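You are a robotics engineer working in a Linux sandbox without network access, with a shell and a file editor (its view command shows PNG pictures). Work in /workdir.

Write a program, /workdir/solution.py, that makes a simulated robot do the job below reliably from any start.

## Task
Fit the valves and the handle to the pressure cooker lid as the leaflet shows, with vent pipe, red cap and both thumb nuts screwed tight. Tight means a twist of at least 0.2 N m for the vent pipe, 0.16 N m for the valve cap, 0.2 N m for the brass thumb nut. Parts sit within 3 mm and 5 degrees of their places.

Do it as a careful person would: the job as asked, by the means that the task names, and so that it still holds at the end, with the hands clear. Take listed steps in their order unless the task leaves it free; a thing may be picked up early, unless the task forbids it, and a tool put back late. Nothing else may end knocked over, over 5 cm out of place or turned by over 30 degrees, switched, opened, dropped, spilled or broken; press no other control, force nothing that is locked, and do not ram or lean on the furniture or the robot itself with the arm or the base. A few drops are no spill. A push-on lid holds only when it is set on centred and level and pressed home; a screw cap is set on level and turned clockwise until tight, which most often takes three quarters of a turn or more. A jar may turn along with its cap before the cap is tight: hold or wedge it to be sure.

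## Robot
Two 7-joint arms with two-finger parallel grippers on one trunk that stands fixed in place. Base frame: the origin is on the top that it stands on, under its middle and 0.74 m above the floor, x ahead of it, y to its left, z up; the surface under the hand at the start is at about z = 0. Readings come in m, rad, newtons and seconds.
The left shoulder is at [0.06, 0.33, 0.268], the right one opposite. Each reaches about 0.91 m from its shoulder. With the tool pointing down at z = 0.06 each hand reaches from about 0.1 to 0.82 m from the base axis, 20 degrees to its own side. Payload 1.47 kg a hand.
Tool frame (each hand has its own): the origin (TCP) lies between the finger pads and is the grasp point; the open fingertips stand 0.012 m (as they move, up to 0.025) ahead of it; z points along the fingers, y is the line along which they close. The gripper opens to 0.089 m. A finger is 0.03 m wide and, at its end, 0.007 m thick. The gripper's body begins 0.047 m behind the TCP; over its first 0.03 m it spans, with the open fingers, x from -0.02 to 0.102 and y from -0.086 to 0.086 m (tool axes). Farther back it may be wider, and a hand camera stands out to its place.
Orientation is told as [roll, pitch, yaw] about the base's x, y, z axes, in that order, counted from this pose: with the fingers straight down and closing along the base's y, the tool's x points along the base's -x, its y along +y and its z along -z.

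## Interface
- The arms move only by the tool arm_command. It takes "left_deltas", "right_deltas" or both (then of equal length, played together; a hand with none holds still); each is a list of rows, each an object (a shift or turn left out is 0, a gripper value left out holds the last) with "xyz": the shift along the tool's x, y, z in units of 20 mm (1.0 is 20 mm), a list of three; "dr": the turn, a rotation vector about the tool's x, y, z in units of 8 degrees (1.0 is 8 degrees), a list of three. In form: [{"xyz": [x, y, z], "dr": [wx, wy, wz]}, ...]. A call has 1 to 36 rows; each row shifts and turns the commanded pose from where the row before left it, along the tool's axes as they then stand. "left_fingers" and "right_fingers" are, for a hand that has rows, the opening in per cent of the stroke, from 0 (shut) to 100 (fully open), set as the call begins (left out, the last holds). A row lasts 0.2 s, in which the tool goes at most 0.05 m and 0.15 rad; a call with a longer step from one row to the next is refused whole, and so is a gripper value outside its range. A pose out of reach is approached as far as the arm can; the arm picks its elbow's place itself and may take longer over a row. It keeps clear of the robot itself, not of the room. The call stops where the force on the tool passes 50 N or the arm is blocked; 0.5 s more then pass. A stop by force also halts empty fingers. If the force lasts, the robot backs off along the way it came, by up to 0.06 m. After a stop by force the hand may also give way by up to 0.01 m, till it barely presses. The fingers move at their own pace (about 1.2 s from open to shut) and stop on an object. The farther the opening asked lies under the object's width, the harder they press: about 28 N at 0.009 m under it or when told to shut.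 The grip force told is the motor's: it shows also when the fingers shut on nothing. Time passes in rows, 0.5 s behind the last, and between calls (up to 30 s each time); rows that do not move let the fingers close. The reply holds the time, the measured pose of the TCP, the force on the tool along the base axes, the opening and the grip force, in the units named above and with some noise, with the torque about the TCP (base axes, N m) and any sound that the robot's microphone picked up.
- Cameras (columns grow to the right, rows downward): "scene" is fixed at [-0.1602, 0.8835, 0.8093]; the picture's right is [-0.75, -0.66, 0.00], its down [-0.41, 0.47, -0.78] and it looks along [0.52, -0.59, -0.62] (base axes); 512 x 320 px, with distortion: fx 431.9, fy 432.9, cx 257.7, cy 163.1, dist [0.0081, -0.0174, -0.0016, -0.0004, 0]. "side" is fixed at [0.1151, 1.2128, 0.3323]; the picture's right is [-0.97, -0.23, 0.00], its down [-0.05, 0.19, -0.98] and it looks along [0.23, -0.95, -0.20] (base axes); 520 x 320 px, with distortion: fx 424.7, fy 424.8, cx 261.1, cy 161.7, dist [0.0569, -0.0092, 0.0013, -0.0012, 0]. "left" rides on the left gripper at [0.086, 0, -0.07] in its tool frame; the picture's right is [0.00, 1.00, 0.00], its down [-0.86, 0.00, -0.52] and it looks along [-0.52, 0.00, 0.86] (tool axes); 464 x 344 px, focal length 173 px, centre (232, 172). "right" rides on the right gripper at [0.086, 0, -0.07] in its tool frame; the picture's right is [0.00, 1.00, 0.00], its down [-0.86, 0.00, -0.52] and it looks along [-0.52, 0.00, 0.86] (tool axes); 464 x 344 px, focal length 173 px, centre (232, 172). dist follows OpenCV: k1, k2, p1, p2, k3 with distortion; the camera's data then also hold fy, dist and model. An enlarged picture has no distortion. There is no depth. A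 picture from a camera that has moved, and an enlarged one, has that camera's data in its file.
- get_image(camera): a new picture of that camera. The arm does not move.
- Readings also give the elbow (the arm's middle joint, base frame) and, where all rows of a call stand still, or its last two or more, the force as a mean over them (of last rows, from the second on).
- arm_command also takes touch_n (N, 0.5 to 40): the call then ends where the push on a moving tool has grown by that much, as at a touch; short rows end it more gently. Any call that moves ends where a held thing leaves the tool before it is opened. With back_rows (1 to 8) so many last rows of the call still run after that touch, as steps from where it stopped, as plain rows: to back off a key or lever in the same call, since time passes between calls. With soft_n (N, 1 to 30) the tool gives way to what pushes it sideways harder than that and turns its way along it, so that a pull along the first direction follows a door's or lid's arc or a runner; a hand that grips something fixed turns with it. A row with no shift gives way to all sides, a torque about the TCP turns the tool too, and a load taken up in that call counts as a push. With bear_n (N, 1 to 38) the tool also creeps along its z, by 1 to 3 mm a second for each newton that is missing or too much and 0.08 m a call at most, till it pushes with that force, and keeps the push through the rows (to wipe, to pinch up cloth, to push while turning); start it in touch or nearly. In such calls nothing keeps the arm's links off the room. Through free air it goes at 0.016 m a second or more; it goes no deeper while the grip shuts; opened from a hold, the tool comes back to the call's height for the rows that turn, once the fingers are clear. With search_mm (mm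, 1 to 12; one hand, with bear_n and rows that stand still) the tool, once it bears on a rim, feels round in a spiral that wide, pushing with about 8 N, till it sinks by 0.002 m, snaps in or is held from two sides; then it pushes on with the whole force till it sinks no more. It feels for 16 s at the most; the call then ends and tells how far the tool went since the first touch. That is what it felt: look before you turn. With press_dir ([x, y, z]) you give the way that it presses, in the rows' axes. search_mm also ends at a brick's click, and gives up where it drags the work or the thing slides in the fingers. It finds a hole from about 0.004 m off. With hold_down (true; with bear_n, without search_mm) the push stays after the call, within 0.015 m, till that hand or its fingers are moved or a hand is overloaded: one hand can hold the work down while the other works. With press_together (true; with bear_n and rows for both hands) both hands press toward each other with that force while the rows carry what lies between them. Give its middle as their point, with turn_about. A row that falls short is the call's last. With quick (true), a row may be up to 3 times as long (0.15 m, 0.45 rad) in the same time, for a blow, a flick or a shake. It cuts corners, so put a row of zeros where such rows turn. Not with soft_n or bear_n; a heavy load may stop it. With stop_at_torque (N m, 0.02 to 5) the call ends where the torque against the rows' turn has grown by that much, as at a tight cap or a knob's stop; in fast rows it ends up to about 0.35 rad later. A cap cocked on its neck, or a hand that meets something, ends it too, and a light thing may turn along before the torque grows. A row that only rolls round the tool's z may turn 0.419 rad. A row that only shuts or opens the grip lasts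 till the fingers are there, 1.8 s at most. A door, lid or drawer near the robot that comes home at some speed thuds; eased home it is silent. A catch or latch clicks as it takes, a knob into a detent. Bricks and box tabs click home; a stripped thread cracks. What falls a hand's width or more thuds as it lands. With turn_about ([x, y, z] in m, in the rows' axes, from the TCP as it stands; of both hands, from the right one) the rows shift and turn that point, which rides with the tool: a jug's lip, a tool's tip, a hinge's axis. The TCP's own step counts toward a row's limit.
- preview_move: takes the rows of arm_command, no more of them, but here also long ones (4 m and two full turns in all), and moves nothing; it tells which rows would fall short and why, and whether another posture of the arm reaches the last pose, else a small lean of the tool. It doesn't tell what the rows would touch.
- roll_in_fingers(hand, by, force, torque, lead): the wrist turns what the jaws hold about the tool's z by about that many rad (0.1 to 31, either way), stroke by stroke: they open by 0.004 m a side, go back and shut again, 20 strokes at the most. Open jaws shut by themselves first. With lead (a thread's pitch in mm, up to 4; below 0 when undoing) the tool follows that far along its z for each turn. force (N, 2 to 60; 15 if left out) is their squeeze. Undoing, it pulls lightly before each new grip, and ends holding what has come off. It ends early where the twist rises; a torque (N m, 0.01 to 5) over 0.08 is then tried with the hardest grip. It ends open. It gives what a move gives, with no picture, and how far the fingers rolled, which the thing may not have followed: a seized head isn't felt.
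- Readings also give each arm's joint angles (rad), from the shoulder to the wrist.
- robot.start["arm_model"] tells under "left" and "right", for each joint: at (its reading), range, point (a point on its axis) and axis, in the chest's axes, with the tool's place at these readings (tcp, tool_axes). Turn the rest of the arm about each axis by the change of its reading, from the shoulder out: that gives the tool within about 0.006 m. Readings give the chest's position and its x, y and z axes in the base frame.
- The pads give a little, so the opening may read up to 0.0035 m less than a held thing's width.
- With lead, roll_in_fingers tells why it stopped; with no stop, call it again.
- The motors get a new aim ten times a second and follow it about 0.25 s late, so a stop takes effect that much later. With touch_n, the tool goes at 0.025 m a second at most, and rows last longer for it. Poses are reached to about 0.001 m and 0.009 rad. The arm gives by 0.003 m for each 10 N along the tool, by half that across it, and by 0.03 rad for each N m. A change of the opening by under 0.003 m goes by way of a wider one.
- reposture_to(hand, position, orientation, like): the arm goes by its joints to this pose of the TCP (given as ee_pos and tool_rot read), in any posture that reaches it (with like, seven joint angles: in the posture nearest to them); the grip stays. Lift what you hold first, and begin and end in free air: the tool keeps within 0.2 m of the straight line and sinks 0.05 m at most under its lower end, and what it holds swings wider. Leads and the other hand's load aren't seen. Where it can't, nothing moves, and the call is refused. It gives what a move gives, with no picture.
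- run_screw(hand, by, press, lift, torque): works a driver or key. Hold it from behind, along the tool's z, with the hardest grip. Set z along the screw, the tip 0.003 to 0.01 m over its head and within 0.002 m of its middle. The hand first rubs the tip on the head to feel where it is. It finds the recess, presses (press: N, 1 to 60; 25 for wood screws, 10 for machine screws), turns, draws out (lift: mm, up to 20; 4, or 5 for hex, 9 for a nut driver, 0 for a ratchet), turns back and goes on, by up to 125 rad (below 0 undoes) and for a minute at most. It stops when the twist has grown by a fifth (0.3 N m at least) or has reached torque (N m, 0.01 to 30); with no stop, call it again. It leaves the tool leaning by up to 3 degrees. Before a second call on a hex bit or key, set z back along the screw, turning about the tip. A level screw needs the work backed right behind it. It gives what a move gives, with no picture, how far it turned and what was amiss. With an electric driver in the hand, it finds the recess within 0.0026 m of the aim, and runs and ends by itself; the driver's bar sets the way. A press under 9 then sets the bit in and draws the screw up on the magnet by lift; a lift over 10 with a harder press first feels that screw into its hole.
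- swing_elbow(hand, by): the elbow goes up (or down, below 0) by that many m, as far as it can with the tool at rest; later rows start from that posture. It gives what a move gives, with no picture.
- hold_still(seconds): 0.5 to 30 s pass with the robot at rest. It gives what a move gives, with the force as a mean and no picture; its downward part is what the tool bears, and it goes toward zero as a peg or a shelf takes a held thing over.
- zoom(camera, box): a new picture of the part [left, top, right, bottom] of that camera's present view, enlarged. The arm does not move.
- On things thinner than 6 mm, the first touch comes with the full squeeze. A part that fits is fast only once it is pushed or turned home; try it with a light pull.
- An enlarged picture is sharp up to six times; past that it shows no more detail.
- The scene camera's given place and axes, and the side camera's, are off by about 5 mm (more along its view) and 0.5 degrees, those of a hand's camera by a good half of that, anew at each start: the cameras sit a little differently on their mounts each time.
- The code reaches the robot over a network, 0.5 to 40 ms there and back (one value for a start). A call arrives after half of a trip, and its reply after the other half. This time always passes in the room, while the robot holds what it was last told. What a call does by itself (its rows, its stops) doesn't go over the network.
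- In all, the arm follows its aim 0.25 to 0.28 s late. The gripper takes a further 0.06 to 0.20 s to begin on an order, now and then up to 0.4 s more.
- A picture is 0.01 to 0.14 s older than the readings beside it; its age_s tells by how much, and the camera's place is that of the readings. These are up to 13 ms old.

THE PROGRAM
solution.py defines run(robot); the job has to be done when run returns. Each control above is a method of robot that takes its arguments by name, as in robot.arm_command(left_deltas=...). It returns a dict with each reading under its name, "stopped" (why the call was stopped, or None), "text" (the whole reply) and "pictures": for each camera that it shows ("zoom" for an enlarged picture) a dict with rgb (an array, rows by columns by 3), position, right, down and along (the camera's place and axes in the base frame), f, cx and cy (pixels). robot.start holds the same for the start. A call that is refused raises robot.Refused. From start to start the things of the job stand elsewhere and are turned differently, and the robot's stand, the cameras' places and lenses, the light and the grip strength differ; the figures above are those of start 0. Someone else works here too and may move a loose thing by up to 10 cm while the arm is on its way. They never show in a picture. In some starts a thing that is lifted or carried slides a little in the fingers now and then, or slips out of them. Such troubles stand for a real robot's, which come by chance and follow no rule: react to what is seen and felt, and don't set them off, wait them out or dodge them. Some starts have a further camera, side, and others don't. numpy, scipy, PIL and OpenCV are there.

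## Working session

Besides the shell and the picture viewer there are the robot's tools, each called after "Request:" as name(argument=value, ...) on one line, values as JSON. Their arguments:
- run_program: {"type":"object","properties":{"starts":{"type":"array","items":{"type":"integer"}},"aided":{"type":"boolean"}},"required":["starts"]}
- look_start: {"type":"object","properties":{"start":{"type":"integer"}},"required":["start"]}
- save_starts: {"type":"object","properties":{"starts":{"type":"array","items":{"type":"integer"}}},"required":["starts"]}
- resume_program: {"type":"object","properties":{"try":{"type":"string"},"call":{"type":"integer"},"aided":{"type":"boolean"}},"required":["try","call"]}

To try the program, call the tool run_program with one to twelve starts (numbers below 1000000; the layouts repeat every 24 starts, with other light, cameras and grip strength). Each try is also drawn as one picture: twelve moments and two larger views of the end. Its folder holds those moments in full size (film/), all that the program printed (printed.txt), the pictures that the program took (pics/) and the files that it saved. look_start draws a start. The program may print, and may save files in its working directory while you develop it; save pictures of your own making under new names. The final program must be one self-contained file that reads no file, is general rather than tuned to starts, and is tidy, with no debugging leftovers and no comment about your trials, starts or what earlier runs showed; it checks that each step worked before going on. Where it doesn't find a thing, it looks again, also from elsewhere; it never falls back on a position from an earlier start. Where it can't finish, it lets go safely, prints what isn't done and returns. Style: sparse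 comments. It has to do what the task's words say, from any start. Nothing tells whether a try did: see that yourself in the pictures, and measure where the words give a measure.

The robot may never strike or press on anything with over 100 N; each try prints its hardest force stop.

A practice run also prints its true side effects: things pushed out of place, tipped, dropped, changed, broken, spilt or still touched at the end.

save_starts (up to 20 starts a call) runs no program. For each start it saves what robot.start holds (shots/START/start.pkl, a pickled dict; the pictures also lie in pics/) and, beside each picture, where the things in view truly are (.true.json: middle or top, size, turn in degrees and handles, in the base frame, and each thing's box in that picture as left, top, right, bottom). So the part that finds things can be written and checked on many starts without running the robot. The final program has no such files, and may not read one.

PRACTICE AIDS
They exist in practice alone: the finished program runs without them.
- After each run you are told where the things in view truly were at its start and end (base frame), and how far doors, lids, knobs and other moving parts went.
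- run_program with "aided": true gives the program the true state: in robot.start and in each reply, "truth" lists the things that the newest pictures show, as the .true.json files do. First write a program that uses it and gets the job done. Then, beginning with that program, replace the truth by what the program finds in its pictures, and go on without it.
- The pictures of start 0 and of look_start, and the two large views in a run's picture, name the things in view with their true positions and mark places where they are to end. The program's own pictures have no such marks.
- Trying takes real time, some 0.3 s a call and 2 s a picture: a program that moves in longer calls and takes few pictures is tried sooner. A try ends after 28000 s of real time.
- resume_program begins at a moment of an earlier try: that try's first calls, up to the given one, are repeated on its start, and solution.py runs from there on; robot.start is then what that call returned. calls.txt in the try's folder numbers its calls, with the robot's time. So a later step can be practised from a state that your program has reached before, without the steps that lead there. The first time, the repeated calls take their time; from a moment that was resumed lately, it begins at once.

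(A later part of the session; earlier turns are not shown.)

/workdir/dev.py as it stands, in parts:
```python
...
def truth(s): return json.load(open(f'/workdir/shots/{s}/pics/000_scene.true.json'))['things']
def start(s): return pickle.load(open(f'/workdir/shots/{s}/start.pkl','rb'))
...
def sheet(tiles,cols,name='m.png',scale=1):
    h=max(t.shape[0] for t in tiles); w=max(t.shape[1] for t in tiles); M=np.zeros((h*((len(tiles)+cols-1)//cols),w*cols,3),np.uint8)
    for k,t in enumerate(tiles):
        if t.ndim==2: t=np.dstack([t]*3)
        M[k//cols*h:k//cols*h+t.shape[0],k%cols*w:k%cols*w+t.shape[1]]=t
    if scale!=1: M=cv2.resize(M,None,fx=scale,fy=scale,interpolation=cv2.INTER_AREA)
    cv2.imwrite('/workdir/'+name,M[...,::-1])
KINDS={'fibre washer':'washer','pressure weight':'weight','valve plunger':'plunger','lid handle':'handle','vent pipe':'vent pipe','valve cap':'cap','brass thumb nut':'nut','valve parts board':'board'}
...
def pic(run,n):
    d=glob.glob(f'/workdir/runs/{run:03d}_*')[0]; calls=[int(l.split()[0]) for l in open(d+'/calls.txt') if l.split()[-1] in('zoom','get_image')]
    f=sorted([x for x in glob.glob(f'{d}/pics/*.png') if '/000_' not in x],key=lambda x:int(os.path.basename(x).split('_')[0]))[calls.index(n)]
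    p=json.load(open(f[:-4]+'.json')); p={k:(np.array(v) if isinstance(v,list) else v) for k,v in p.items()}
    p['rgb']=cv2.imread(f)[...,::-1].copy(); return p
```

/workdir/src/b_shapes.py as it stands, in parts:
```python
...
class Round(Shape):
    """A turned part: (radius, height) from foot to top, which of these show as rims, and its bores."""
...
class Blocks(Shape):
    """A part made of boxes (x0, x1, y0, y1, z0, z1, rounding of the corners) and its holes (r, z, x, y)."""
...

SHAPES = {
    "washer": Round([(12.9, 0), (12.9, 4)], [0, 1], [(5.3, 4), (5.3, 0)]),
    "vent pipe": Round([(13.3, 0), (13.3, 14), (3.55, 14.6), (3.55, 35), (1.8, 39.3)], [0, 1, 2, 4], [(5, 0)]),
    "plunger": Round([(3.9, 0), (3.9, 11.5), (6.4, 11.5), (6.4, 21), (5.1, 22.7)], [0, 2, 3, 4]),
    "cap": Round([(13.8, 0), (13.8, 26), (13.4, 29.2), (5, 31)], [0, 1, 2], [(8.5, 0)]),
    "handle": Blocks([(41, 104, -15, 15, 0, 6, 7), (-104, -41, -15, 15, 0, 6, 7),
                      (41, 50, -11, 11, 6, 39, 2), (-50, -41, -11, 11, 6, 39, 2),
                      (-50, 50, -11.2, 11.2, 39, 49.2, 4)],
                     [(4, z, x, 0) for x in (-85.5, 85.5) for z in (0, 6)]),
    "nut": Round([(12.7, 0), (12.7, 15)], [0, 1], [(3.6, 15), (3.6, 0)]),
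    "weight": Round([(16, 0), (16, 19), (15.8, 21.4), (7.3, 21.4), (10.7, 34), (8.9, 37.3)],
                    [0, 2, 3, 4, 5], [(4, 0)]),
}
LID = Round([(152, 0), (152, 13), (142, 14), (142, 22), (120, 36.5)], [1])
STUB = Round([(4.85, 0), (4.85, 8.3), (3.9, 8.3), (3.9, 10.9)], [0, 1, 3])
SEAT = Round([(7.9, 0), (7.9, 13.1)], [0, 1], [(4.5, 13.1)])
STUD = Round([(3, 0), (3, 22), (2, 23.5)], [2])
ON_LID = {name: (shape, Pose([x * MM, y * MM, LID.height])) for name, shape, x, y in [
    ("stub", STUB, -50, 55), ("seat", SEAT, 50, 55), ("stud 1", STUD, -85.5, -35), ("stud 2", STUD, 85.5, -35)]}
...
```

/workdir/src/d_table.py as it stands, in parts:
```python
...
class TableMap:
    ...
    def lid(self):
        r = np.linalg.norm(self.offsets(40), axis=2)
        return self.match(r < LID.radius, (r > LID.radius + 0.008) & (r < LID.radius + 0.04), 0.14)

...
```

View /workdir/start0/pics/000_scene.png

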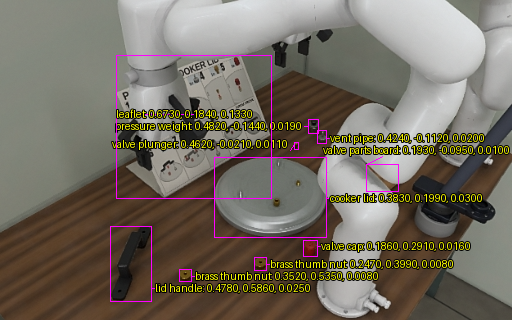

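```bash
cd /workdir; ls runs/012_start9 | head -20; sed -n '/===== washer/,$p' runs/012_start9/printed.txt | cut -c1-330 | head -190
```

```text
calls.txt
film
film.png
fit_0004_000.jpg
fit_0012_001.jpg
fit_0015_002.jpg
fit_0018_003.jpg
fit_0021_004.jpg
fit_0024_005.jpg
fit_0027_006.jpg
fit_0030_007.jpg
fit_0038_008.jpg
fit_0041_009.jpg
fit_0044_010.jpg
fit_0047_011.jpg
fit_0050_012.jpg
fit_0053_013.jpg
fit_0056_014.jpg
fit_0060_015.jpg
fit_0067_016.jpg
===== washer 96.07050371170044
   [57] t=98 r arm_command {'right_fingers': 46.96629213483147} p=[ 398.12 -239.69  136.5 ] w=41.6 F=[-0.6, -1.0, -0.1] M=[0.0, 0.01, 0.0]
 [60] take washer support=0.88 d=[-0.13 -0.55 -0.  ] p=[ 550.87 -418.55   18.  ]
   [61] t=102 r arm_command {} p=[ 549.54 -417.89   46.94] w=41.6 F=[-0.4, -0.1, -1.0] M=[-0.01, -0.01, 0.03]
   [62] t=103 r arm_command {} p=[ 551.74 -418.99   48.34] w=41.6 F=[0.2, -0.7, -0.1] M=[-0.01, -0.04, -0.01]
   [63] t=104 r arm_command {} p=[ 551.44 -418.79   48.24] w=41.6 F=[-0.3, 0.8, 0.2] M=[0.04, -0.02, -0.01]
   [64] t=104 r arm_command {'touch_n': 4} p=[ 550.54 -418.49   39.74] w=41.6 F=[-0.4, 0.4, -1.8] M=[0.0, 0.0, 0.0]
   [65] t=106 r arm_command {'right_fingers': 0.0} p=[ 551.04 -418.49   40.94] w=24.5 F=[0.4, 0.2, 2.1] M=[0.01, -0.02, -0.02]
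 [67] in hand support=0.48 p=[ 0.21  0.13 24.94] d=[0.3  0.13 0.  ] free=[-3.48 -0.19  4.17] tilt=[ 0.04 -3.19  0.  ]
   [68] t=108 r arm_command {} p=[ 551.37 -418.87  110.09] w=24.5 F=[0.1, -0.4, 0.4] M=[0.0, 0.01, 0.01]
 [71] mark stub support=0.84 d=[ 0.17  0.25 -0.  ]
 [71] align d=[ 0.17  0.25 -0.  ] turn=0.0 p=[ 416.29 -147.93   -0.  ] yaw=131.4
 [71] in hand support=0.57 p=[ 0.39  0.16 24.94] d=[0.19 0.03 0.  ] free=[-2.06 -0.49  2.3 ] tilt=[-0.    0.85 -0.  ]
   [72] t=113 r arm_command {} p=[ 407.61 -222.13   74.05] w=24.5 F=[-0.4, -0.1, 0.4] M=[0.01, 0.01, 0.01]
 [72] above part=[-0.12  0.18 12.61] tcp=[ 0.09  0.58 37.55]
   [73] t=115 r arm_command {'touch_n': 3} p=[ 407.81 -221.53   68.95] w=24.5 F=[-0.2, -0.5, -0.6] M=[-0.01, -0.02, -0.03] stopped in row 5 (right hand): the force on the tool changed by as much as was asked; the commanded pose now lies on the row's line, as far along as the tool got
 [73] down part=[ 0.18 -0.29  7.51] tcp=[ 0.41  0.03 32.45]
   [74] t=122 r arm_command {'bear_n': 10, 'search_mm': 4} p=[ 408.51 -223.53   61.35] w=24.5 F=[2.9, -2.6, 1.4] M=[-0.02, -0.01, -0.02] the right tool went since the first touch: [0.0014, -0.0021, 0.0002] stopped in row 2 (right hand): it sank and bears again, or is held from two sides; the commanded pose is now the measured on
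 [74] searched part=[-1.88  0.5  -0.09] tcp=[-1.56  0.83 24.85]
   [75] t=123 r arm_command {'right_fingers': 42.47191011235955} p=[ 407.61 -222.93   61.35] w=37.3 F=[0.0, 0.5, -0.2] M=[-0.02, 0.02, 0.01]
   [76] t=125 r arm_command {} p=[ 407.91 -224.13  130.05] w=37.3 F=[-0.4, -0.9, -0.2] M=[0.0, 0.01, 0.0]
 [78] inspect support=0.8 p=[-1.53  0.84 -1.72] tilt=0.76
===== vent pipe 129.16985201835632
   [80] t=129 r arm_command {'right_fingers': 47.86516853932584} p=[ 617.42 -284.26   97.47] w=42.3 F=[-0.3, -1.0, -0.1] M=[0.0, 0.03, 0.02]
 [82] take vent pipe support=0.82 d=[ 0.04 -0.34 -0.  ] p=[ 617.04 -284.34   19.65]
   [83] t=131 r arm_command {} p=[ 616.27 -283.56   68.27] w=42.3 F=[-0.4, -0.3, -0.7] M=[-0.01, 0.02, -0.02]
   [84] t=132 r arm_command {} p=[ 617.57 -284.06   66.37] w=42.3 F=[0.6, -0.9, 0.5] M=[0.03, -0.01, -0.01]
   [85] t=134 r arm_command {'touch_n': 4} p=[ 617.07 -285.16   27.87] w=42.3 F=[0.2, -0.6, 0.1] M=[0.02, -0.04, -0.01]
   [86] t=135 r arm_command {} p=[ 617.57 -284.26   27.87] w=42.3 F=[0.2, 1.1, 0.0] M=[0.06, 0.0, -0.05]
   [87] t=136 r arm_command {'right_fingers': 0.0} p=[ 617.57 -284.26   27.87] w=26.5 F=[-0.7, 1.0, 0.8] M=[-0.01, 0.01, 0.01]
 [89] in hand support=0.83 p=[-0.74 -0.4  27.87] d=[-0.2 -0.4 -0. ] free=[-0.06  0.04 -0.07] tilt=[-0.1  -0.36 -0.  ]
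   [90] t=139 r arm_command {} p=[ 616.75 -286.17   95.59] w=26.5 F=[0.7, -0.2, 0.5] M=[0.01, -0.01, -0.03]
 [93] mark washer support=0.84 d=[ 1.91 -1.48 -0.  ]
 [93] align d=[ 1.91 -1.48 -0.  ] turn=0.0 p=[ 418.2  -149.42   -0.  ] yaw=131.4
 [93] in hand support=0.79 p=[-0.79 -0.37 27.87] d=[-0.05  0.02  0.  ] free=[-1.18  0.04  0.81] tilt=[-0.1  -1.51 -0.  ]
   [94] t=144 r arm_command {} p=[ 410.59 -223.15   77.27] w=26.5 F=[-0.1, -0.4, -0.8] M=[0.01, 0.02, -0.03]
 [94] above part=[ 0.49 -0.07 12.89] tcp=[-0.27 -0.54 40.77]
   [95] t=146 r arm_command {'touch_n': 3} p=[ 410.89 -223.25   71.87] w=26.5 F=[0.4, 0.5, -0.3] M=[-0.05, 0.01, -0.02] stopped in row 5 (right hand): the force on the tool changed by as much as was asked; the commanded pose now lies on the row's line, as far along as the tool got
 [95] down part=[ 0.22 -0.22  7.49] tcp=[-0.54 -0.69 35.37]
   [96] t=154 r arm_command {'bear_n': 10, 'search_mm': 4} p=[ 409.59 -224.45   70.17] w=26.5 F=[-2.6, 3.6, 0.0] M=[0.06, 0.03, 0.04] the right tool went since the first touch: [-0.0012, -0.0012, -0.0016] stopped in row 2 (right hand): it sank and bears again, or is held from two sides; the commanded pose is now the measured one
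 [96] searched part=[-0.13  1.5   5.79] tcp=[-0.59  1.07 33.67]
   [97] t=217 r roll_in_fingers {'by': 31, 'force': 15, 'torque': 0.3, 'lead': 1.5} p=[ 408.59 -224.85   64.87] w=40.3 F=[-0.3, 0.0, -0.5] M=[-0.02, -0.06, -0.01] fingers rolled: 18.326 strokes: 7
 [97] rolled part=[-0.69  1.44  0.49] tcp=[-0.22  2.09 28.37]
   [98] t=239 r roll_in_fingers {'by': 31, 'force': 15, 'torque': 0.3, 'lead': 1.5} p=[ 408.79 -224.85   64.67] w=39.4 F=[-0.2, -0.2, -0.8] M=[-0.03, 0.0, 0.02] fingers rolled: 0.367 strokes: 2 stopped: the twist at the wrist rose to the torque asked for
 [98] rolled part=[0.28 2.4  0.29] tcp=[-0.36  1.94 28.17]
   [99] t=240 r arm_command {'right_fingers': 43.37078651685394} p=[ 408.79 -224.85   64.67] w=39.1 F=[0.6, -0.9, 0.3] M=[0.02, 0.02, 0.0]
   [100] t=241 r arm_command {} p=[ 408.39 -226.35  134.27] w=39.1 F=[-0.3, 0.2, 0.5] M=[0.01, 0.01, 0.01]
 [102] inspect support=0.85 p=[-0.89  0.64  6.1 ] tilt=0.14
===== plunger 239.72928380966187
   [103] t=244 r arm_command {'right_fingers': 32.359550561797754} p=[ 408.24 -226.12  134.62] w=29.3 F=[-0.5, 0.3, 0.0] M=[0.01, 0.04, -0.01]
 [106] take plunger support=0.85 d=[ 0.42 -0.36  0.  ] p=[ 688.42 -288.36   11.35]
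   [107] t=249 r arm_command {} p=[ 688.96 -288.07   50.5 ] w=29.3 F=[0.6, -0.1, 0.8] M=[0.01, -0.03, -0.01]
   [108] t=250 r arm_command {'touch_n': 4} p=[ 688.06 -288.47   38.7 ] w=29.3 F=[-0.4, 0.0, -0.7] M=[0.02, 0.01, -0.03]
   [109] t=251 r arm_command {'right_fingers': 0.0} p=[ 688.06 -288.47   38.7 ] w=0.0 F=[-0.3, 0.8, 0.1] M=[0.01, 0.01, 0.0]
 [111] in hand support=0.14 p=[-0.11  0.87 38.7 ] d=[-0.47  0.87 -0.  ] free=[-1.81  0.14  1.08] tilt=[-0.01 -1.97 -0.  ]
   [112] t=254 r arm_command {} p=[ 687.97 -288.29  110.14] w=0.0 F=[0.0, -0.1, 0.1] M=[0.01, 0.0, -0.04]
 [116] mark seat support=0.84 d=[-1.41 -1.24  0.  ]
 [116] align d=[-1.41 -1.24  0.  ] turn=0.0 p=[ 416.8  -150.66   -0.  ] yaw=131.4
 [116] in hand support=0.14 p=[-0.25  0.88 38.7 ] d=[-0.15  0.   -0.  ] free=[-1.06  0.05 -0.03] tilt=[ 0.   -2.27  0.  ]
   [117] t=260 r arm_command {} p=[ 343.13 -149.73   90.69] w=0.0 F=[0.1, 0.6, -0.4] M=[0.01, 0.0, 0.01]
   [118] t=261 r arm_command {} p=[ 341.23 -147.13   89.29] w=0.0 F=[0.0, 0.7, 0.2] M=[0.03, -0.01, 0.0]
   [119] t=262 r arm_command {} p=[ 342.83 -149.13   90.29] w=0.0 F=[-0.9, 0.3, -0.7] M=[0.01, 0.02, 0.0]
   [120] t=263 r arm_command {} p=[ 341.73 -148.33   90.39] w=0.0 F=[0.7, -0.2, 0.4] M=[-0.02, -0.03, -0.01]
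   [121] t=264 r arm_command {} p=[ 342.63 -148.93   90.09] w=0.0 F=[0.5, -0.4, -0.8] M=[-0.02, 0.0, -0.03]
 [121] above part=[-0.4  -0.04 14.88] tcp=[ 0.34 -0.5  53.59]
   [122] t=266 r arm_command {'touch_n': 3} p=[ 343.23 -148.63   74.29] w=0.0 F=[-0.3, -0.1, 0.1] M=[-0.01, -0.01, -0.05]
 [122] down part=[-0.84 -0.77 -0.91] tcp=[ 0.17 -1.15 37.79]
   [123] t=283 r arm_command {'bear_n': 10, 'search_mm': 4} p=[ 341.03 -144.13   74.19] w=0.0 F=[-3.2, -2.1, 6.0] M=[-0.05, 0.04, -0.01] the right tool went since the first touch: [-0.0022, 0.0044, 0.0]
 [123] searched part=[ 3.88 -1.91 -1.01] tcp=[ 5.   -2.48 37.69]
   [124] t=285 r arm_command {'right_fingers': 27.86516853932585} p=[ 341.13 -144.43   74.09] w=24.7 F=[-0.3, -0.2, -0.1] M=[-0.02, 0.02, 0.01]
   [125] t=286 r arm_command {} p=[ 341.53 -143.03  141.59] w=24.7 F=[0.8, 0.5, -0.2] M=[0.01, 0.02, 0.03]
 [127] inspect support=0.4 p=[ 0.06 -0.08 -4.53] tilt=0.59
===== cap 282.12843203544617
   [128] t=290 l arm_command {'left_fingers': 48.98876404494383} p=[465.98 221.73 360.03] w=44.0 F=[0.0, -0.2, 0.2] M=[-0.02, 0.02, 0.01]
 [135] take cap support=0.85 d=[ 0.78  0.23 -0.  ] p=[ 260.78 -337.77   15.5 ]
   [136] t=313 l arm_command {} p=[ 260.38 -339.     58.98] w=44.0 F=[1.2, 0.5, 0.3] M=[-0.01, 0.0, 0.03]
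   [137] t=314 l arm_command {} p=[ 261.18 -337.8    57.98] w=44.0 F=[0.1, 0.3, 0.7] M=[0.0, 0.05, 0.0]
   [138] t=316 l arm_command {'touch_n': 4} p=[ 260.98 -337.6    32.38] w=44.0 F=[-0.3, -0.4, -0.3] M=[0.01, -0.02, 0.01]
   [139] t=317 l arm_command {'left_fingers': 0.0} p=[ 260.98 -337.6    32.28] w=27.7 F=[0.6, -0.1, -0.1] M=[-0.05, -0.03, -0.02]
 [141] in hand support=0.86 p=[-0.49 -0.19 32.28] d=[-0.55 -0.19  0.  ] free=[-0.34  0.06  1.04] tilt=[-0.13  0.96 -0.  ]
   [142] t=320 l arm_command {} p=[ 259.48 -336.89  100.87] w=27.7 F=[0.6, -0.5, -0.5] M=[-0.01, -0.03, 0.02]
 [145] mark seat support=0.76 d=[ 0.02  0.5  -0.  ]
 [145] align d=[ 0.02  0.5  -0.  ] turn=0.0 p=[ 416.81 -150.16   -0.  ] yaw=131.4
 [145] in hand support=0.87 p=[-0.54 -0.24 32.28] d=[-0.05 -0.04  0.  ] free=[-0.18  0.02  0.56] tilt=[-0.06  0.5  -0.  ]
   [146] t=324 l arm_command {} p=[ 342.5  -149.69   94.45] w=27.7 F=[-0.4, 0.3, 0.1] M=[0.01, 0.01, 0.01]
 [146] above part=[-0.17 -0.06 25.67] tcp=[-0.5   0.44 57.95]
   [147] t=327 l arm_command {'touch_n': 3} p=[ 342.5  -149.19   74.75] w=27.7 F=[-1.2, 2.4, 0.5] M=[0.01, 0.07, -0.06] stopped in row 12 (left hand): the force on the tool changed by as much as was asked; the commanded pose now lies on the row's line, as far along as the tool got
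 [147] down part=[ 0.29 -0.42  5.97] tcp=[-0.13  0.11 38.25]
   [148] t=336 l arm_command {'bear_n': 10, 'search_mm': 4} p=[ 340.6  -148.29   74.45] w=27.7 F=[0.5, 0.8, 0.6] M=[0.01, 0.01, -0.03] the left tool went since the first touch: [-0.002, 0.0012, -0.0002] stopped in row 2 (left hand): it sank and bears again, or is held from two sides; the commanded pose is now the measured one
 [148] searched part=[1.5  0.57 5.67] tcp=[ 1.81  0.94 37.95]
   [149] t=416 l roll_in_fingers {'by': 31, 'force': 15, 'torque': 0.3, 'lead': 1.5} p=[ 341.   -148.29   70.95] w=41.1 F=[0.4, -1.0, 0.3] M=[0.03, -0.03, -0.01] fingers rolled: 18.169 strokes: 9 stopped: the twist at the wrist rose to the torque asked for
 [149] rolled part=[0.72 0.02 2.18] tcp=[ 1.54  0.64 34.45]
   [150] t=418 l arm_command {'left_fingers': 44.49438202247192} p=[ 340.9  -148.39   70.85] w=39.3 F=[-0.1, 0.0, -0.3] M=[0.07, 0.01, 0.02]
   [151] t=419 l arm_command {} p=[ 341.8  -148.39  141.15] w=39.3 F=[0.9, 0.0, -0.8] M=[-0.01, 0.02, 0.01]
 [153] inspect support=0.73 p=[ 0.87 -0.14  0.09] tilt=1.1
===== handle 464.9363696575165
   [158] t=436 r arm_command {'right_fingers': 43.14606741573034} p=[174.35  29.84 127.08] w=38.0 F=[-0.6, 0.4, 0.1] M=[-0.01, 0.01, -0.01]
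 [160] take handle support=0.9 d=[-0.14 -0.2   0.  ] p=[173.86  29.8   24.6 ]
   [161] t=438 r arm_command {} p=[173.53  29.69  78.73] w=38.0 F=[0.4, -0.6, -0.6] M=[-0.02, -0.03, -0.02]
   [162] t=439 r arm_command {} p=[173.93  30.59  77.23] w=38.0 F=[-0.6, 0.3, 0.7] M=[0.0, 0.01, 0.0]
   [163] t=440 r arm_command {'touch_n': 4} p=[174.03  27.99  57.53] w=38.0 F=[0.6, 0.2, 0.3] M=[-0.02, 0.0, -0.01]
   [164] t=441 r arm_command {} p=[173.13  30.09  56.23] w=38.0 F=[-0.8, -0.9, -0.4] M=[0.02, -0.04, -0.02]
   [165] t=442 r arm_command {} p=[174.73  30.79  56.93] w=38.0 F=[0.0, 0.1, 0.8] M=[0.03, 0.02, 0.01]
   [166] t=443 r arm_command {} p=[174.43  29.79  57.03] w=38.0 F=[0.5, 0.6, 0.0] M=[0.01, 0.02, -0.02]
   [167] t=444 r arm_command {'right_fingers': 0.0} p=[174.03  29.79  57.13] w=25.9 F=[0.4, -0.7, -0.1] M=[0.0, -0.01, -0.01]
 [169] in hand support=0.91 p=[-0.47 -0.5  57.13] d=[-0.88 -0.5  -0.  ] free=[0.35 0.02 0.22] tilt=[-0.06  1.4  -0.16]
   [170] t=447 r arm_command {} p=[172.92  29.6  127.1 ] w=25.9 F=[0.3, 0.4, -0.8] M=[0.01, 0.0, -0.01]
 [173] mark vent pipe support=0.81 d=[-1.98 -0.04 -0.  ]
 [174] mark cap support=0.92 d=[-3.62  0.73 -0.  ]
 [174] align d=[-3.06  0.64 -0.  ] turn=0.41 p=[ 413.76 -149.52   -0.  ] yaw=131.81
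 [175] in hand support=0.85 p=[ 0.4  -0.36 57.13] d=[ 0.87  0.14 -0.  ] free=[ 0.24 -0.   -1.07] tilt=[ 0.    0.93 -0.11]
   [176] t=452 r arm_command {} p=[ 440.72 -126.34  119.37] w=25.9 F=[-0.5, 0.6, -1.0] M=[-0.03, 0.03, -0.03]
   [177] t=453 r arm_command {} p=[ 439.12 -126.74  118.77] w=25.9 F=[-0.3, -0.3, -0.9] M=[0.02, 0.0, 0.02]
   [178] t=454 r arm_command {} p=[ 439.12 -125.44  118.97] w=25.9 F=[-0.2, 0.2, -1.4] M=[0.01, -0.02, -0.03]
   [179] t=455 r arm_command {} p=[ 440.12 -126.44  120.17] w=25.9 F=[-0.5, -1.0, -0.9] M=[-0.01, -0.01, -0.02]
   [180] t=456 r arm_command {} p=[ 439.32 -126.34  119.17] w=25.9 F=[0.4, 0.5, -0.4] M=[0.03, -0.01, -0.02]
 [180] above part=[ 0.35  0.3  25.53] tcp=[ 0.24  0.5  82.67]
   [181] t=457 r arm_command {'touch_n': 3} p=[ 438.82 -126.14  116.97] w=25.9 F=[-0.4, -0.1, 0.1] M=[-0.02, -0.07, 0.0] stopped in row 3 (right hand): the force on the tool changed by as much as was asked; the commanded pose now lies on the row's line, as far along as the tool got
 [181] down part=[ 0.72  0.66 23.33] tcp=[ 0.72  0.73 80.47]
   [182] t=465 r arm_command {'bear_n': 10, 'search_mm': 4} p=[ 442.22 -128.24   92.57] w=25.9 F=[-0.3, 0.1, 1.0] M=[0.26, 0.16, 0.02] the right tool went since the first touch: [0.0029, -0.0025, -0.0243] stopped in row 2 (right hand): it sank and bears again, or is held from two sides; the commanded pose is now the measured one
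 [182] searched part=[-2.32 -0.78 -1.06] tcp=[-3.11 -0.4  56.07]
   [183] t=466 r arm_command {'right_fingers': 38.651685393258425} p=[ 442.32 -128.24   92.47] w=33.9 F=[1.0, -0.1, -0.6] M=[-0.03, 0.02, 0.04]
   [184] t=467 r arm_command {} p=[ 441.72 -127.34  162.27] w=33.9 F=[-0.4, -0.9, -0.3] M=[0.01, 0.03, -0.01]
 [186] inspect support=0.82 p=[ 0.27 -0.29  7.2 ] tilt=0.79
===== first thumb nut 527.3439075946808
   [188] t=474 r arm_command {'right_fingers': 46.51685393258427} p=[320.05 108.31  98.69] w=41.1 F=[-0.3, 0.0, 0.6] M=[0.01, 0.02, 0.0]
 [190] take nut support=0.77 d=[ 0.36 -0.23  0.  ] p=[320.36 108.77   7.5 ]
   [191] t=476 r arm_command {} p=[320.15 109.35  44.26] w=41.1 F=[0.0, 0.3, -0.3] M=[0.05, 0.0, -0.01]
   [192] t=477 r arm_command {} p=[321.25 107.75  42.26] w=41.1 F=[0.5, 0.1, 0.2] M=[-0.02, -0.01, 0.0]
   [193] t=478 r arm_command {} p=[319.65 108.65  41.96] w=41.1 F=[0.3, -0.6, 0.8] M=[0.02, 0.03, -0.01]
   [194] t=479 r arm_command {'touch_n': 4} p=[320.25 108.35  29.46] w=41.1 F=[-0.2, 0.5, 0.6] M=[0.02, 0.03, 0.0]
   [195] t=480 r arm_command {'right_fingers': 0.0} p=[320.25 108.25  29.36] w=24.7 F=[0.1, -0.4, -0.1] M=[0.01, -0.03, 0.02]
 [197] in hand support=0.58 p=[-0.1  -0.36 29.36] d=[-0.39 -0.36  0.  ] free=[-2.82  0.01  2.58] tilt=[-0.03 -1.1  -0.  ]
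   [198] t=483 r arm_command {} p=[321.93 109.48 100.5 ] w=24.7 F=[0.5, -1.2, -0.6] M=[0.0, -0.04, 0.01]
 [203] mark stud 1 support=0.92 d=[ 0.9  -2.18 -0.  ]
 [203] align d=[ 0.9  -2.18 -0.  ] turn=0.0 p=[ 414.66 -151.7    -0.  ] yaw=131.81
 [203] in hand support=0.66 p=[ 0.28 -0.41 29.36] d=[ 0.38 -0.04  0.  ] free=[-3.15  0.1   2.57] tilt=[-0.09 -1.49 -0.  ]
   [204] t=490 r arm_command {} p=[ 495.98 -192.08   91.33] w=24.7 F=[-0.3, -0.1, -0.7] M=[0.04, 0.01, 0.02]
   [205] t=491 r arm_command {} p=[ 498.68 -192.18   91.23] w=24.7 F=[-0.2, 0.2, -0.4] M=[0.0, 0.0, -0.03]
   [206] t=492 r arm_command {} p=[ 496.78 -192.98   91.83] w=24.7 F=[0.3, -0.4, -0.2] M=[0.01, 0.02, -0.04]
   [207] t=492 r arm_command {} p=[ 498.28 -192.18   90.83] w=24.7 F=[0.0, -0.2, -0.5] M=[-0.01, -0.02, 0.01]
   [208] t=493 r arm_command {} p=[ 496.88 -192.78   91.43] w=24.7 F=[-0.2, -1.0, -0.1] M=[0.05, -0.01, 0.03]
   [209] t=494 r arm_command {} p=[ 497.38 -191.38   91.23] w=24.7 F=[-0.6, 0.1, -0.7] M=[-0.03, -0.02, -0.02]
 [209] above part=[ 0.62 -0.57 25.37] tcp=[ 0.78 -0.21 54.73]
   [210] t=495 r arm_command {'touch_n': 3} p=[ 497.78 -191.48   88.33] w=24.7 F=[0.3, -0.8, -0.7] M=[0.02, -0.04, -0.04] stopped in row 4 (right hand): the force on the tool changed by as much as was asked; the commanded pose now lies on the row's line, as far along as the tool got
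 [210] down part=[ 0.34 -1.03 22.47] tcp=[ 0.44 -0.44 51.83]
   [211] t=504 r arm_command {'bear_n': 10, 'search_mm': 4} p=[ 493.78 -197.68   78.63] w=24.7 F=[-0.2, -0.2, 0.3] M=[0.01, -0.01, -0.03] the right tool went since the first touch: [-0.004, -0.006, -0.0005] stopped in row 2 (right hand): it sank and bears again, or is held from two sides; the commanded pose is now the measured o
 [211] searched part=[-1.96  5.47 12.79] tcp=[-1.52  6.68 42.13]
   [212] t=567 r roll_in_fingers {'by': 31, 'force': 15, 'torque': 0.3, 'lead': 1.0} p=[ 493.28 -198.18   75.53] w=37.8 F=[-1.0, -0.1, -0.2] M=[0.0, -0.01, -0.02] fingers rolled: 18.151 strokes: 7
 [212] rolled part=[-2.82  7.11  9.69] tcp=[-1.56  7.38 39.03]
   [213] t=629 r roll_in_fingers {'by': 31, 'force': 15, 'torque': 0.3, 'lead': 1.0} p=[ 493.48 -198.08   73.33] w=37.8 F=[0.6, -0.4, 0.2] M=[-0.02, 0.01, 0.0] fingers rolled: 15.708 strokes: 6
 [213] rolled part=[-2.65  7.09  7.48] tcp=[-1.62  7.17 36.83]
   [214] t=684 r roll_in_fingers {'by': 31, 'force': 15, 'torque': 0.3, 'lead': 1.0} p=[ 493.08 -197.58   72.13] w=37.8 F=[-0.4, 1.1, 0.2] M=[0.0, -0.03, 0.0] fingers rolled: 5.445 strokes: 7 stopped: the twist at the wrist rose to the torque asked for
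 [214] rolled part=[-1.63  6.13  6.29] tcp=[-0.98  7.13 35.63]
   [215] t=685 r arm_command {'right_fingers': 42.022471910112365} p=[ 493.08 -197.58   72.13] w=37.8 F=[-0.3, -0.1, 1.1] M=[-0.03, -0.01, 0.02]
   [216] t=686 r arm_command {} p=[ 492.38 -197.58  141.63] w=37.8 F=[-0.7, 0.4, -0.6] M=[0.02, -0.03, 0.0]
 [218] inspect support=0.41 p=[-0.18 -0.01 -0.59] tilt=0.43
===== second thumb nut 802.0513834953308
 [222] take nut support=0.69 d=[ 1.11 -0.46  0.  ] p=[151.11 -71.46   7.5 ]
   [223] t=695 l arm_command {} p=[151.19 -71.02  41.79] w=39.3 F=[0.6, -0.5, 0.4] M=[0.04, -0.01, 0.02]
   [224] t=696 l arm_command {'touch_n': 4} p=[150.89 -71.62  30.59] w=39.3 F=[-0.2, -0.5, -0.3] M=[0.0, -0.02, 0.02]
   [225] t=697 l arm_command {} p=[151.39 -71.12  29.19] w=39.3 F=[0.4, 0.9, 0.3] M=[-0.02, -0.01, 0.01]
   [226] t=698 l arm_command {'left_fingers': 0.0} p=[151.39 -71.12  29.19] w=25.7 F=[-0.8, -0.7, -0.1] M=[0.0, 0.0, 0.0]
 [228] in hand support=0.65 p=[-0.37 -0.15 29.19] d=[-0.84 -0.15  0.  ] free=[-3.56 -0.01  2.78] tilt=[-0.06 -4.19 -0.01]
   [229] t=701 l arm_command {} p=[151.34 -71.43  98.32] w=25.7 F=[0.7, -0.9, -1.3] M=[-0.01, 0.0, 0.0]
 [232] mark stud 2 support=0.88 d=[ 1.37 -0.23  0.  ]
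 [232] align d=[ 1.37 -0.23  0.  ] turn=0.0 p=[ 416.02 -151.93   -0.  ] yaw=131.81
 [232] in hand support=0.64 p=[-0.39 -0.43 29.19] d=[-0.02 -0.28  0.  ] free=[-1.11  0.06  1.22] tilt=[ 0.    0.29 -0.  ]
   [233] t=729 l arm_command {} p=[384.8  -66.42  89.85] w=25.7 F=[0.6, 1.1, -0.5] M=[0.01, 0.0, 0.02]
   [234] t=730 l arm_command {} p=[384.9  -66.12  91.75] w=25.7 F=[0.4, 0.0, 0.6] M=[-0.02, 0.05, -0.01]
   [235] t=730 l arm_command {} p=[385.1  -65.22  91.65] w=25.7 F=[0.9, 0.5, -0.7] M=[-0.03, 0.02, -0.01]
 [235] above part=[ 0.45 -0.19 25.96] tcp=[-0.26  0.24 55.15]
   [236] t=733 l arm_command {'touch_n': 3} p=[385.4  -64.92  78.85] w=25.7 F=[0.5, 0.2, 0.9] M=[-0.05, 0.03, -0.05] stopped in row 8 (left hand): the force on the tool changed by as much as was asked; the commanded pose now lies on the row's line, as far along as the tool got
 [236] down part=[ 0.21 -0.67 13.16] tcp=[-0.23 -0.18 42.35]
   [237] t=747 l arm_command {'bear_n': 10, 'search_mm': 4} p=[385.5  -65.62  75.65] w=25.1 F=[-0.1, -0.8, 1.1] M=[0.0, -0.01, -0.01] the left tool went since the first touch: [0.0001, -0.0009, -0.0033] stopped in row 2 (left hand): it sank and bears again, or is held from two sides; the commanded pose is now the measured one
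 [237] searched part=[-0.79 -0.6   9.96] tcp=[-0.82  0.21 39.15]
   [238] t=811 l roll_in_fingers {'by': 31, 'force': 15, 'torque': 0.3, 'lead': 1.0} p=[385.2  -64.92  72.15] w=37.8 F=[0.3, -0.4, -0.1] M=[0.01, 0.01, -0.02] fingers rolled: 19.024 strokes: 7
 [238] rolled part=[-0.94  0.71  6.47] tcp=[-0.1  -0.03 35.65]
   [239] t=872 l roll_in_fingers {'by': 31, 'force': 15, 'torque': 0.3, 'lead': 1.0} p=[385.5  -64.42  70.45] w=37.8 F=[-0.1, -0.1, -0.7] M=[-0.03, 0.01, -0.01] fingers rolled: 15.708 strokes: 6
 [239] rolled part=[-0.62  0.33  4.77] tcp=[ 0.07 -0.59 33.95]
   [240] t=906 l roll_in_fingers {'by': 31, 'force': 15, 'torque': 0.3, 'lead': 1.0} p=[384.8  -63.72  69.55] w=38.0 F=[0.3, 0.1, -0.1] M=[-0.04, -0.02, 0.0] fingers rolled: 3.194 strokes: 4 stopped: the twist at the wrist rose to the torque asked for
 [240] rolled part=[ 0.51 -0.7   3.86] tcp=[ 1.06 -0.53 33.05]
   [241] t=907 l arm_command {'left_fingers': 42.022471910112365} p=[384.8  -63.72  69.55] w=38.0 F=[0.2, 0.7, -0.1] M=[0.01, -0.05, 0.04]
   [242] t=909 l arm_command {} p=[385.8  -62.92 139.95] w=38.0 F=[0.5, -0.3, -1.1] M=[0.0, -0.01, 0.02]
 [244] inspect support=0.67 p=[0.24 0.13 8.03] tilt=1.4
===== weight 1094.6245338916779
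   [248] t=918 r arm_command {'right_fingers': 53.932584269662925} p=[ 632.28 -211.29   99.68] w=48.0 F=[-0.7, 0.0, -0.3] M=[0.01, -0.02, -0.02]
 [250] take weight support=0.85 d=[ 0.21 -0.21  0.  ] p=[ 633.21 -211.21   18.65]
   [251] t=920 r arm_command {} p=[ 633.49 -211.03   63.75] w=48.0 F=[1.8, -0.2, 0.3] M=[0.01, -0.04, 0.01]
   [252] t=922 r arm_command {'touch_n': 4} p=[ 632.89 -211.03   29.95] w=48.0 F=[-0.5, -0.4, -0.6] M=[-0.05, -0.03, -0.01]
```

```bash
cd /workdir; sed -n '104,112p' runs/012_start9/calls.txt; cat x2.py; grep -n "plunger" runs/01[01]_start9/printed.txt | head; grep -A8 "take plunger" runs/011_start9/printed.txt | cut -c1-200; python3 - <<'E'
exec(open('dev.py').read())
sheet([pic(12,106)['rgb'],pic(12,111)['rgb']],2)
import itertools
for s in range(24):
    T=truth(s); lid=[t for t in T if t['name']=='cooker lid'][0]['centre']
    P=np.array([t['centre'] for t in T if t['name'] in KINDS])
    d=np.linalg.norm((P-lid)[:,:2],axis=1)
    print(s,len(P),'lid',lid[:2],'dmax',d.max().round(2),'dmin',d.min().round(2),'x',P[:,0].min(),P[:,0].max(),'y',P[:,1].min(),P[:,1].max(), 'side' in start(s)['pictures'])
E
```

```text
104 246.5 s reposture_to
105 247.5 s hold_still
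106 247.5 s zoom
107 248.7 s arm_command
108 249.8 s arm_command
109 251.1 s arm_command
110 252.1 s hold_still
111 252.2 s zoom
112 253.7 s arm_command


def run(robot):
    job=Job(robot); room=job.room
    for cam in ('scene','left','right'): room.map.add(View(robot.start['pictures'][cam]))
    room.read_map()
    job.find_lid(); arm=job.arms[1]
    shape, pose = SEAT, job.mark('seat')[1]
    LOG=[]
    for rep in range(2):
      cs=calibration_courses(arm,shape,pose)
      for c in (cs if rep==0 else cs[::-1][1:]):
        arm.travel(c)
        p0=arm.pose
        for wait in (0,0.5,2):
            if wait: arm.call('hold_still',seconds=wait)
            p1=arm.pose
            v=arm.look(pose(shape.middle),0.03)
            seen,s=locate(v,shape,pose,0.018)
            seen=refine([v],shape,seen,RESTING+[0,0,3*MM,0,0,0],reaches=(3,2,2))
            ray=v.pose.inverse()(seen(UP*shape.height)); ray=ray[:2]/ray[2]
            rel=arm.pose.inverse()@v.told
            print(wait,'tcp',(p1.p-p0.p)*1000,(arm.pose.p-p0.p)*1000,turn_of(p0.R.T@arm.pose.R)*1000,'rel',rel.p*1000,turn_of(HAND_CAMERA.R.T@rel.R)*1000,'ray',ray*1000,arm.q)
            LOG.append((wait,v.told.p,v.told.R,arm.pose.p,arm.pose.R,ray,arm.q))
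    pickle.dump(LOG,open('log.pkl','wb'))
runs/010_start9/printed.txt:89:===== plunger 110.45192956924438
runs/010_start9/printed.txt:91: [66] take plunger support=0.83 d=[ 1.06 -0.5   0.  ] p=[ 689.06 -288.5    11.35]
0 9 lid [0.383, 0.199] dmax 0.4 dmin 0.22 x 0.186 0.482 y -0.144 0.586 True
1 9 lid [0.383, -0.241] dmax 0.43 dmin 0.2 x 0.043 0.647 y -0.525 0.148 True
2 9 lid [0.388, -0.136] dmax 0.45 dmin 0.21 x 0.142 0.684 y -0.506 0.057 True
3 9 lid [0.445, -0.174] dmax 0.4 dmin 0.25 x 0.102 0.744 y -0.464 0.022 True
4 9 lid [0.37, -0.241] dmax 0.39 dmin 0.21 x 0.058 0.603 y -0.542 0.086 True
5 9 lid [0.346, 0.112] dmax 0.46 dmin 0.23 x 0.024 0.591 y -0.212 0.345 True
6 9 lid [0.327, -0.139] dmax 0.45 dmin 0.21 x -0.006 0.569 y -0.566 0.056 True
7 9 lid [0.313, -0.151] dmax 0.37 dmin 0.21 x -0.017 0.59 y -0.487 0.105 True
8 9 lid [0.401, -0.125] dmax 0.34 dmin 0.19 x 0.094 0.592 y -0.454 0.041 True
9 9 lid [0.416, -0.148] dmax 0.34 dmin 0.23 x 0.15 0.688 y -0.47 0.109 True
10 9 lid [0.379, -0.161] dmax 0.41 dmin 0.2 x 0.117 0.692 y -0.444 0.154 True
11 8 lid [0.383, -0.163] dmax 0.42 dmin 0.2 x 0.137 0.741 y -0.395 0.056 True
12 9 lid [0.394, -0.17] dmax 0.44 dmin 0.19 x 0.092 0.662 y -0.455 0.151 True
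13 9 lid [0.347, -0.129] dmax 0.41 dmin 0.21 x 0.073 0.695 y -0.421 0.128 True
14 9 lid [0.405, -0.138] dmax 0.44 dmin 0.21 x 0.131 0.713 y -0.467 0.097 True
15 9 lid [0.408, -0.182] dmax 0.4 dmin 0.23 x 0.133 0.635 y -0.544 0.042 True
16 9 lid [0.384, -0.158] dmax 0.36 dmin 0.21 x 0.113 0.666 y -0.482 0.08 True
17 9 lid [0.321, -0.252] dmax 0.41 dmin 0.17 x 0.06 0.551 y -0.627 0.032 True
18 9 lid [0.329, -0.166] dmax 0.33 dmin 0.2 x 0.114 0.566 y -0.459 0.111 True
19 9 lid [0.352, 0.257] dmax 0.4 dmin 0.23 x 0.031 0.428 y -0.126 0.515 True
20 9 lid [0.281, 0.178] dmax 0.41 dmin 0.22 x 0.119 0.482 y -0.225 0.527 True
21 9 lid [0.323, -0.117] dmax 0.35 dmin 0.21 x 0.08 0.581 y -0.42 0.155 True
22 8 lid [0.285, 0.224] dmax 0.43 dmin 0.22 x 0.121 0.344 y -0.197 0.493 True
23 9 lid [0.357, -0.244] dmax 0.37 dmin 0.22 x 0.078 0.657 y -0.497 0.055 True
```

View /workdir/m.png

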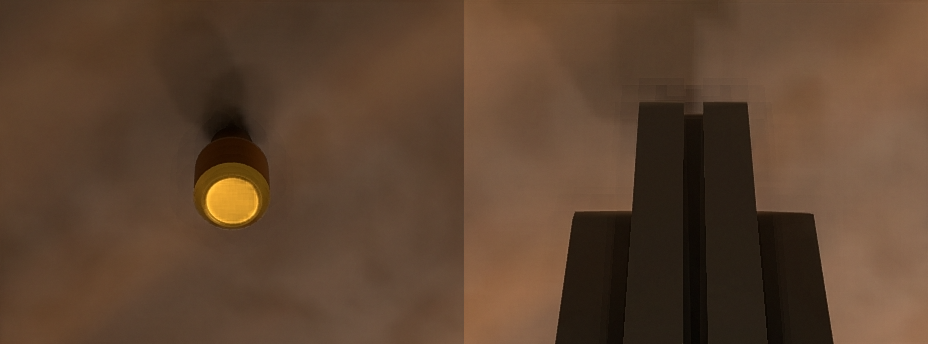

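```bash
cd /workdir; cat > solution.py <<'E'
import numpy as np
from scipy.spatial.transform import Rotation
def run(robot):
    r=robot.start; print(sorted(r.keys()))
    def R(): return Rotation.from_euler('xyz',r['right_tool_rot']).as_matrix()@np.diag([-1.,1,-1])
    def go(p,n,**k):
        d=R().T@(np.array(p)/1000-r['right_ee_pos'])/n/0.02
        return robot.arm_command(right_deltas=[{'xyz':d.tolist()}]*n,**k)
    def pic():
        robot.zoom(camera='right',box=[132,72,332,222])
    r=go([688.96,-288.07,50.5],3); pic(); print(r['right_ee_pos'])
    r=go([688.4,-288.4,38.4],1,touch_n=4); pic(); print(r['right_ee_pos'])
    r=robot.arm_command(right_deltas=[{}],right_fingers=0); pic(); print(r['right_gripper_width'])
    r=robot.arm_command(right_deltas=[{}],right_fingers=32); pic(); print(r['right_gripper_width'])
    for k in range(3):
        r=robot.arm_command(right_deltas=[{}],right_fingers=0); print(r['right_gripper_width'])
        r=robot.arm_command(right_deltas=[{}],right_fingers=32); pic()
E
```

```text
(no output)
```

Request:
resume_program(try="012_start9", call=106)

```text
start 9: the program ran to its end; ended at 313 s after 17 calls; force stops 0; side effects: none; picture: runs/013_start9/film.png
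truly, at the start (base frame, m): cooker lid middle [0.416, -0.148, 0.03], turned 131.0 degrees; fibre washer middle [0.551, -0.418, 0.018], turned -73.0 degrees; pressure weight middle [0.633, -0.211, 0.019], turned 58.0 degrees; valve plunger middle [0.688, -0.288, 0.011], turned 75.0 degrees; lid handle middle [0.174, 0.03, 0.025], turned -49.0 degrees; vent pipe middle [0.617, -0.284, 0.02], turned -123.0 degrees; valve cap middle [0.26, -0.338, 0.016], turned -121.0 degrees; brass thumb nut middle [0.32, 0.109, 0.008], turned 58.0 degrees; brass thumb nut middle [0.15, -0.071, 0.008], turned 165.0 degrees; valve parts board middle [0.537, -0.47, 0.01], turned -73.0 degrees; leaflet middle [0.632, 0.042, 0.133], turned -47.0 degrees
truly, at the end (base frame, m): cooker lid middle [0.409, -0.123, 0.03], turned 127.0 degrees; fibre washer middle [0.394, -0.196, 0.038], turned 70.0 degrees; pressure weight middle [0.633, -0.211, 0.019], turned 58.0 degrees; valve plunger middle [0.667, -0.341, 0.007], turned 157.0 degrees; lid handle middle [0.174, 0.03, 0.025], turned -49.0 degrees; vent pipe middle [0.41, -0.227, 0.056], turned 97.0 degrees; valve cap middle [0.26, -0.338, 0.016], turned -121.0 degrees; brass thumb nut middle [0.32, 0.109, 0.008], turned 58.0 degrees; brass thumb nut middle [0.15, -0.071, 0.008], turned 165.0 degrees; valve parts board middle [0.537, -0.47, 0.01], turned -73.0 degrees; leaflet middle [0.632, 0.042, 0.133], turned -47.0 degrees
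['5.93 times; it has an f, cx and cy of its own', 'arm_model', 'chest axes', 'chest position', 'left_contact_force', 'left_ee_pos', 'left_elbow', 'left_finger_force', 'left_gripper_width', 'left_joint angles', 'left_moment', 'left_tool_rot', 'pictures', 'right_contact_force', 'right_ee_pos', 'right_elbow', 'right_finger_force', 'right_gripper_width', 'right_joint angles', 'right_moment', 'right_tool_rot', 'stopped', 't', 'text']
[0.6871, -0.2873, 0.0507]
[0.6887, -0.2892, 0.0376]
0.0
0.0281
0.0
0.0002
0.0
```

```bash
cd /workdir; ls runs/013_start9/pics | tail -12; tail -20 runs/013_start9/calls.txt; python3 - <<'E'
exec(open('dev.py').read())
fs=sorted(glob.glob('runs/013_start9/pics/*zoom.png'))[-7:]
sheet([cv2.imread(f)[...,::-1] for f in fs],4)
E
```

```text
133_zoom.json
133_zoom.png
135_zoom.json
135_zoom.png
137_zoom.json
137_zoom.png
141_zoom.json
141_zoom.png
144_zoom.json
144_zoom.png
147_zoom.json
147_zoom.png
104 299.1 s reposture_to
105 300.1 s hold_still
106 300.1 s zoom
107 301.3 s arm_command
108 301.3 s zoom
109 302.4 s arm_command
110 302.4 s zoom
111 303.8 s arm_command
112 303.8 s zoom
113 305.1 s arm_command
114 305.2 s zoom
115 306.3 s arm_command
116 307.7 s arm_command
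117 307.7 s zoom
118 309.0 s arm_command
119 310.4 s arm_command
120 310.4 s zoom
121 311.6 s arm_command
122 312.7 s arm_command
123 312.7 s zoom
```

View /workdir/m.png

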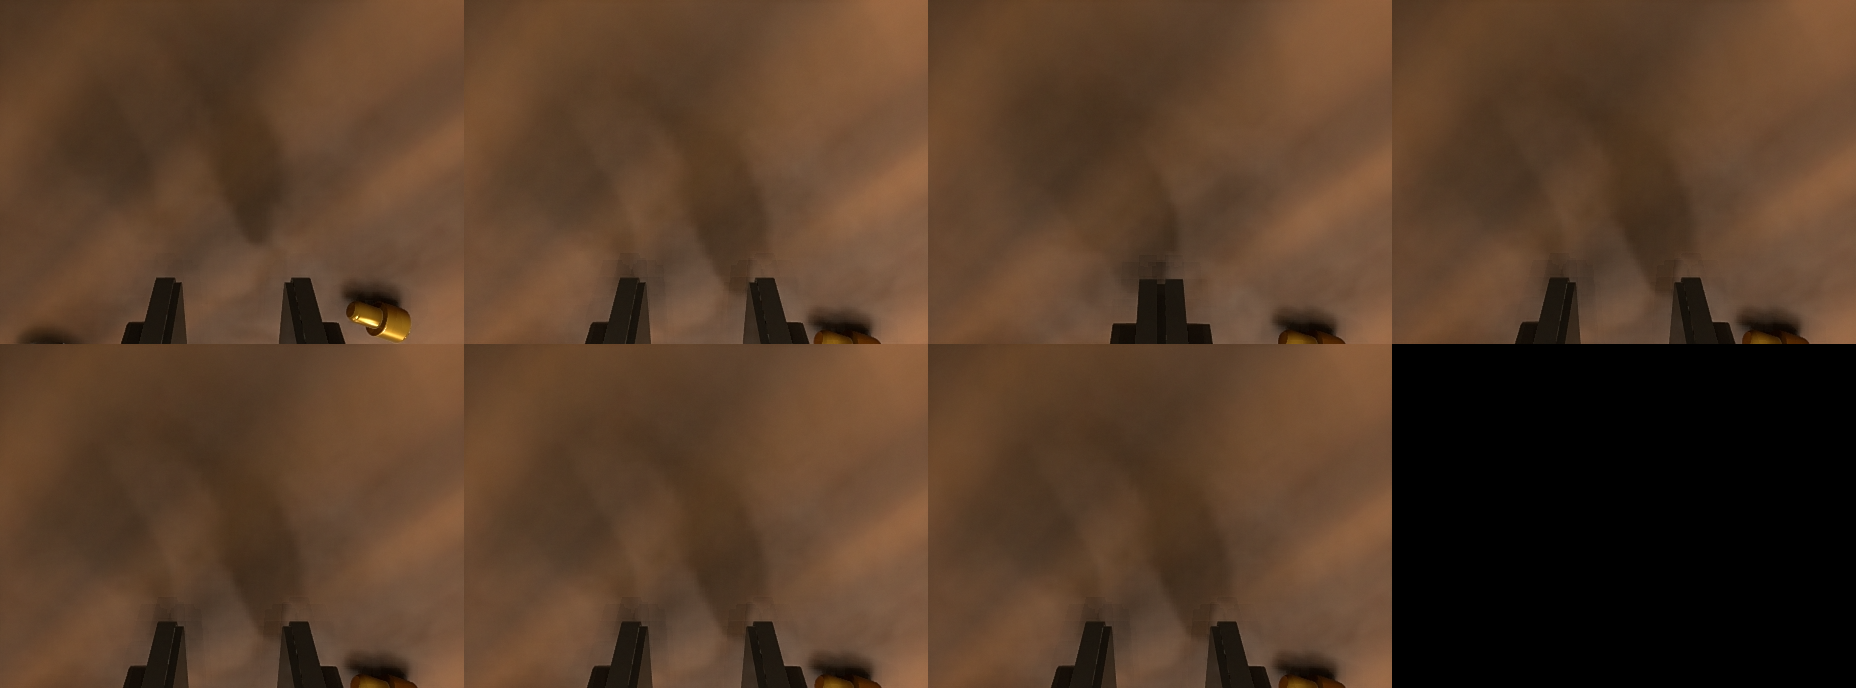

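```bash
cd /workdir
python3 - <<'E'
import re
p='src/b_shapes.py'; t=open(p).read()
a=t.index('SHAPES = {'); b=t.index('ON_LID =')
t=t[:a]+'''SHAPES = {
    "washer": Round([(12.9, 0), (12.9, 0.6), (12.9, 3.8)], [1, 2], [(5.3, 3.8), (5.3, 0)]),
    "vent pipe": Round([(13.3, 0), (13.3, 14), (3.55, 14.6), (3.55, 35.2), (1.8, 39.3)], [0, 1, 2, 4], [(5, 0)]),
    "plunger": Round([(3.9, 0), (3.9, 11.4), (6.4, 11.4), (6.4, 21.2), (5.2, 22.9)], [0, 2, 3, 4]),
    "cap": Round([(13.7, 0), (13.7, 26.2), (13.2, 29.4), (5, 31)], [0, 1, 2], [(8.5, 0)]),
    "handle": Blocks([(41, 104, -15, 15, 0, 6, 7), (-104, -41, -15, 15, 0, 6, 7),
                      (41, 50, -11, 11, 6, 39, 2), (-50, -41, -11, 11, 6, 39, 2),
                      (-50, 50, -11.2, 11.2, 39, 49.2, 4)],
                     [(4, z, x, 0) for x in (-85.5, 85.5) for z in (0, 6)]),
    "nut": Round([(12.6, 0), (12.6, 2), (12.6, 14.9)], [1, 2], [(3.9, 14.9), (3.9, 0)]),
    "weight": Round([(15.9, 0), (15.9, 19), (15.7, 21.4), (7.3, 21.4), (10.7, 34), (8.9, 37.3)],
                    [0, 2, 3, 4, 5], [(4, 0)]),
}
LID = Round([(152, 0), (152, 13), (142, 14), (142, 22), (120, 36.5)], [1])
STUB = Round([(4.85, 0), (4.85, 0.8), (4.85, 8.2), (3.9, 8.2), (3.9, 10.9)], [1, 2, 4])
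SEAT = Round([(8, 0), (8, 0.4), (7.8, 13.1)], [1, 2], [(4.5, 13.1)])
STUD = Round([(3, 0), (3, 22), (2, 23.5)], [2])
'''+t[b:]
open(p,'w').write(t)
E
python3 - <<'E'
exec(open('/workdir/dev.py').read())
sheet([start(s)['pictures'][h]['rgb'] for s in (0,3,5,9,13,17,20,22) for h in ('left','right')],4)
E
```

```text
(no output)
```

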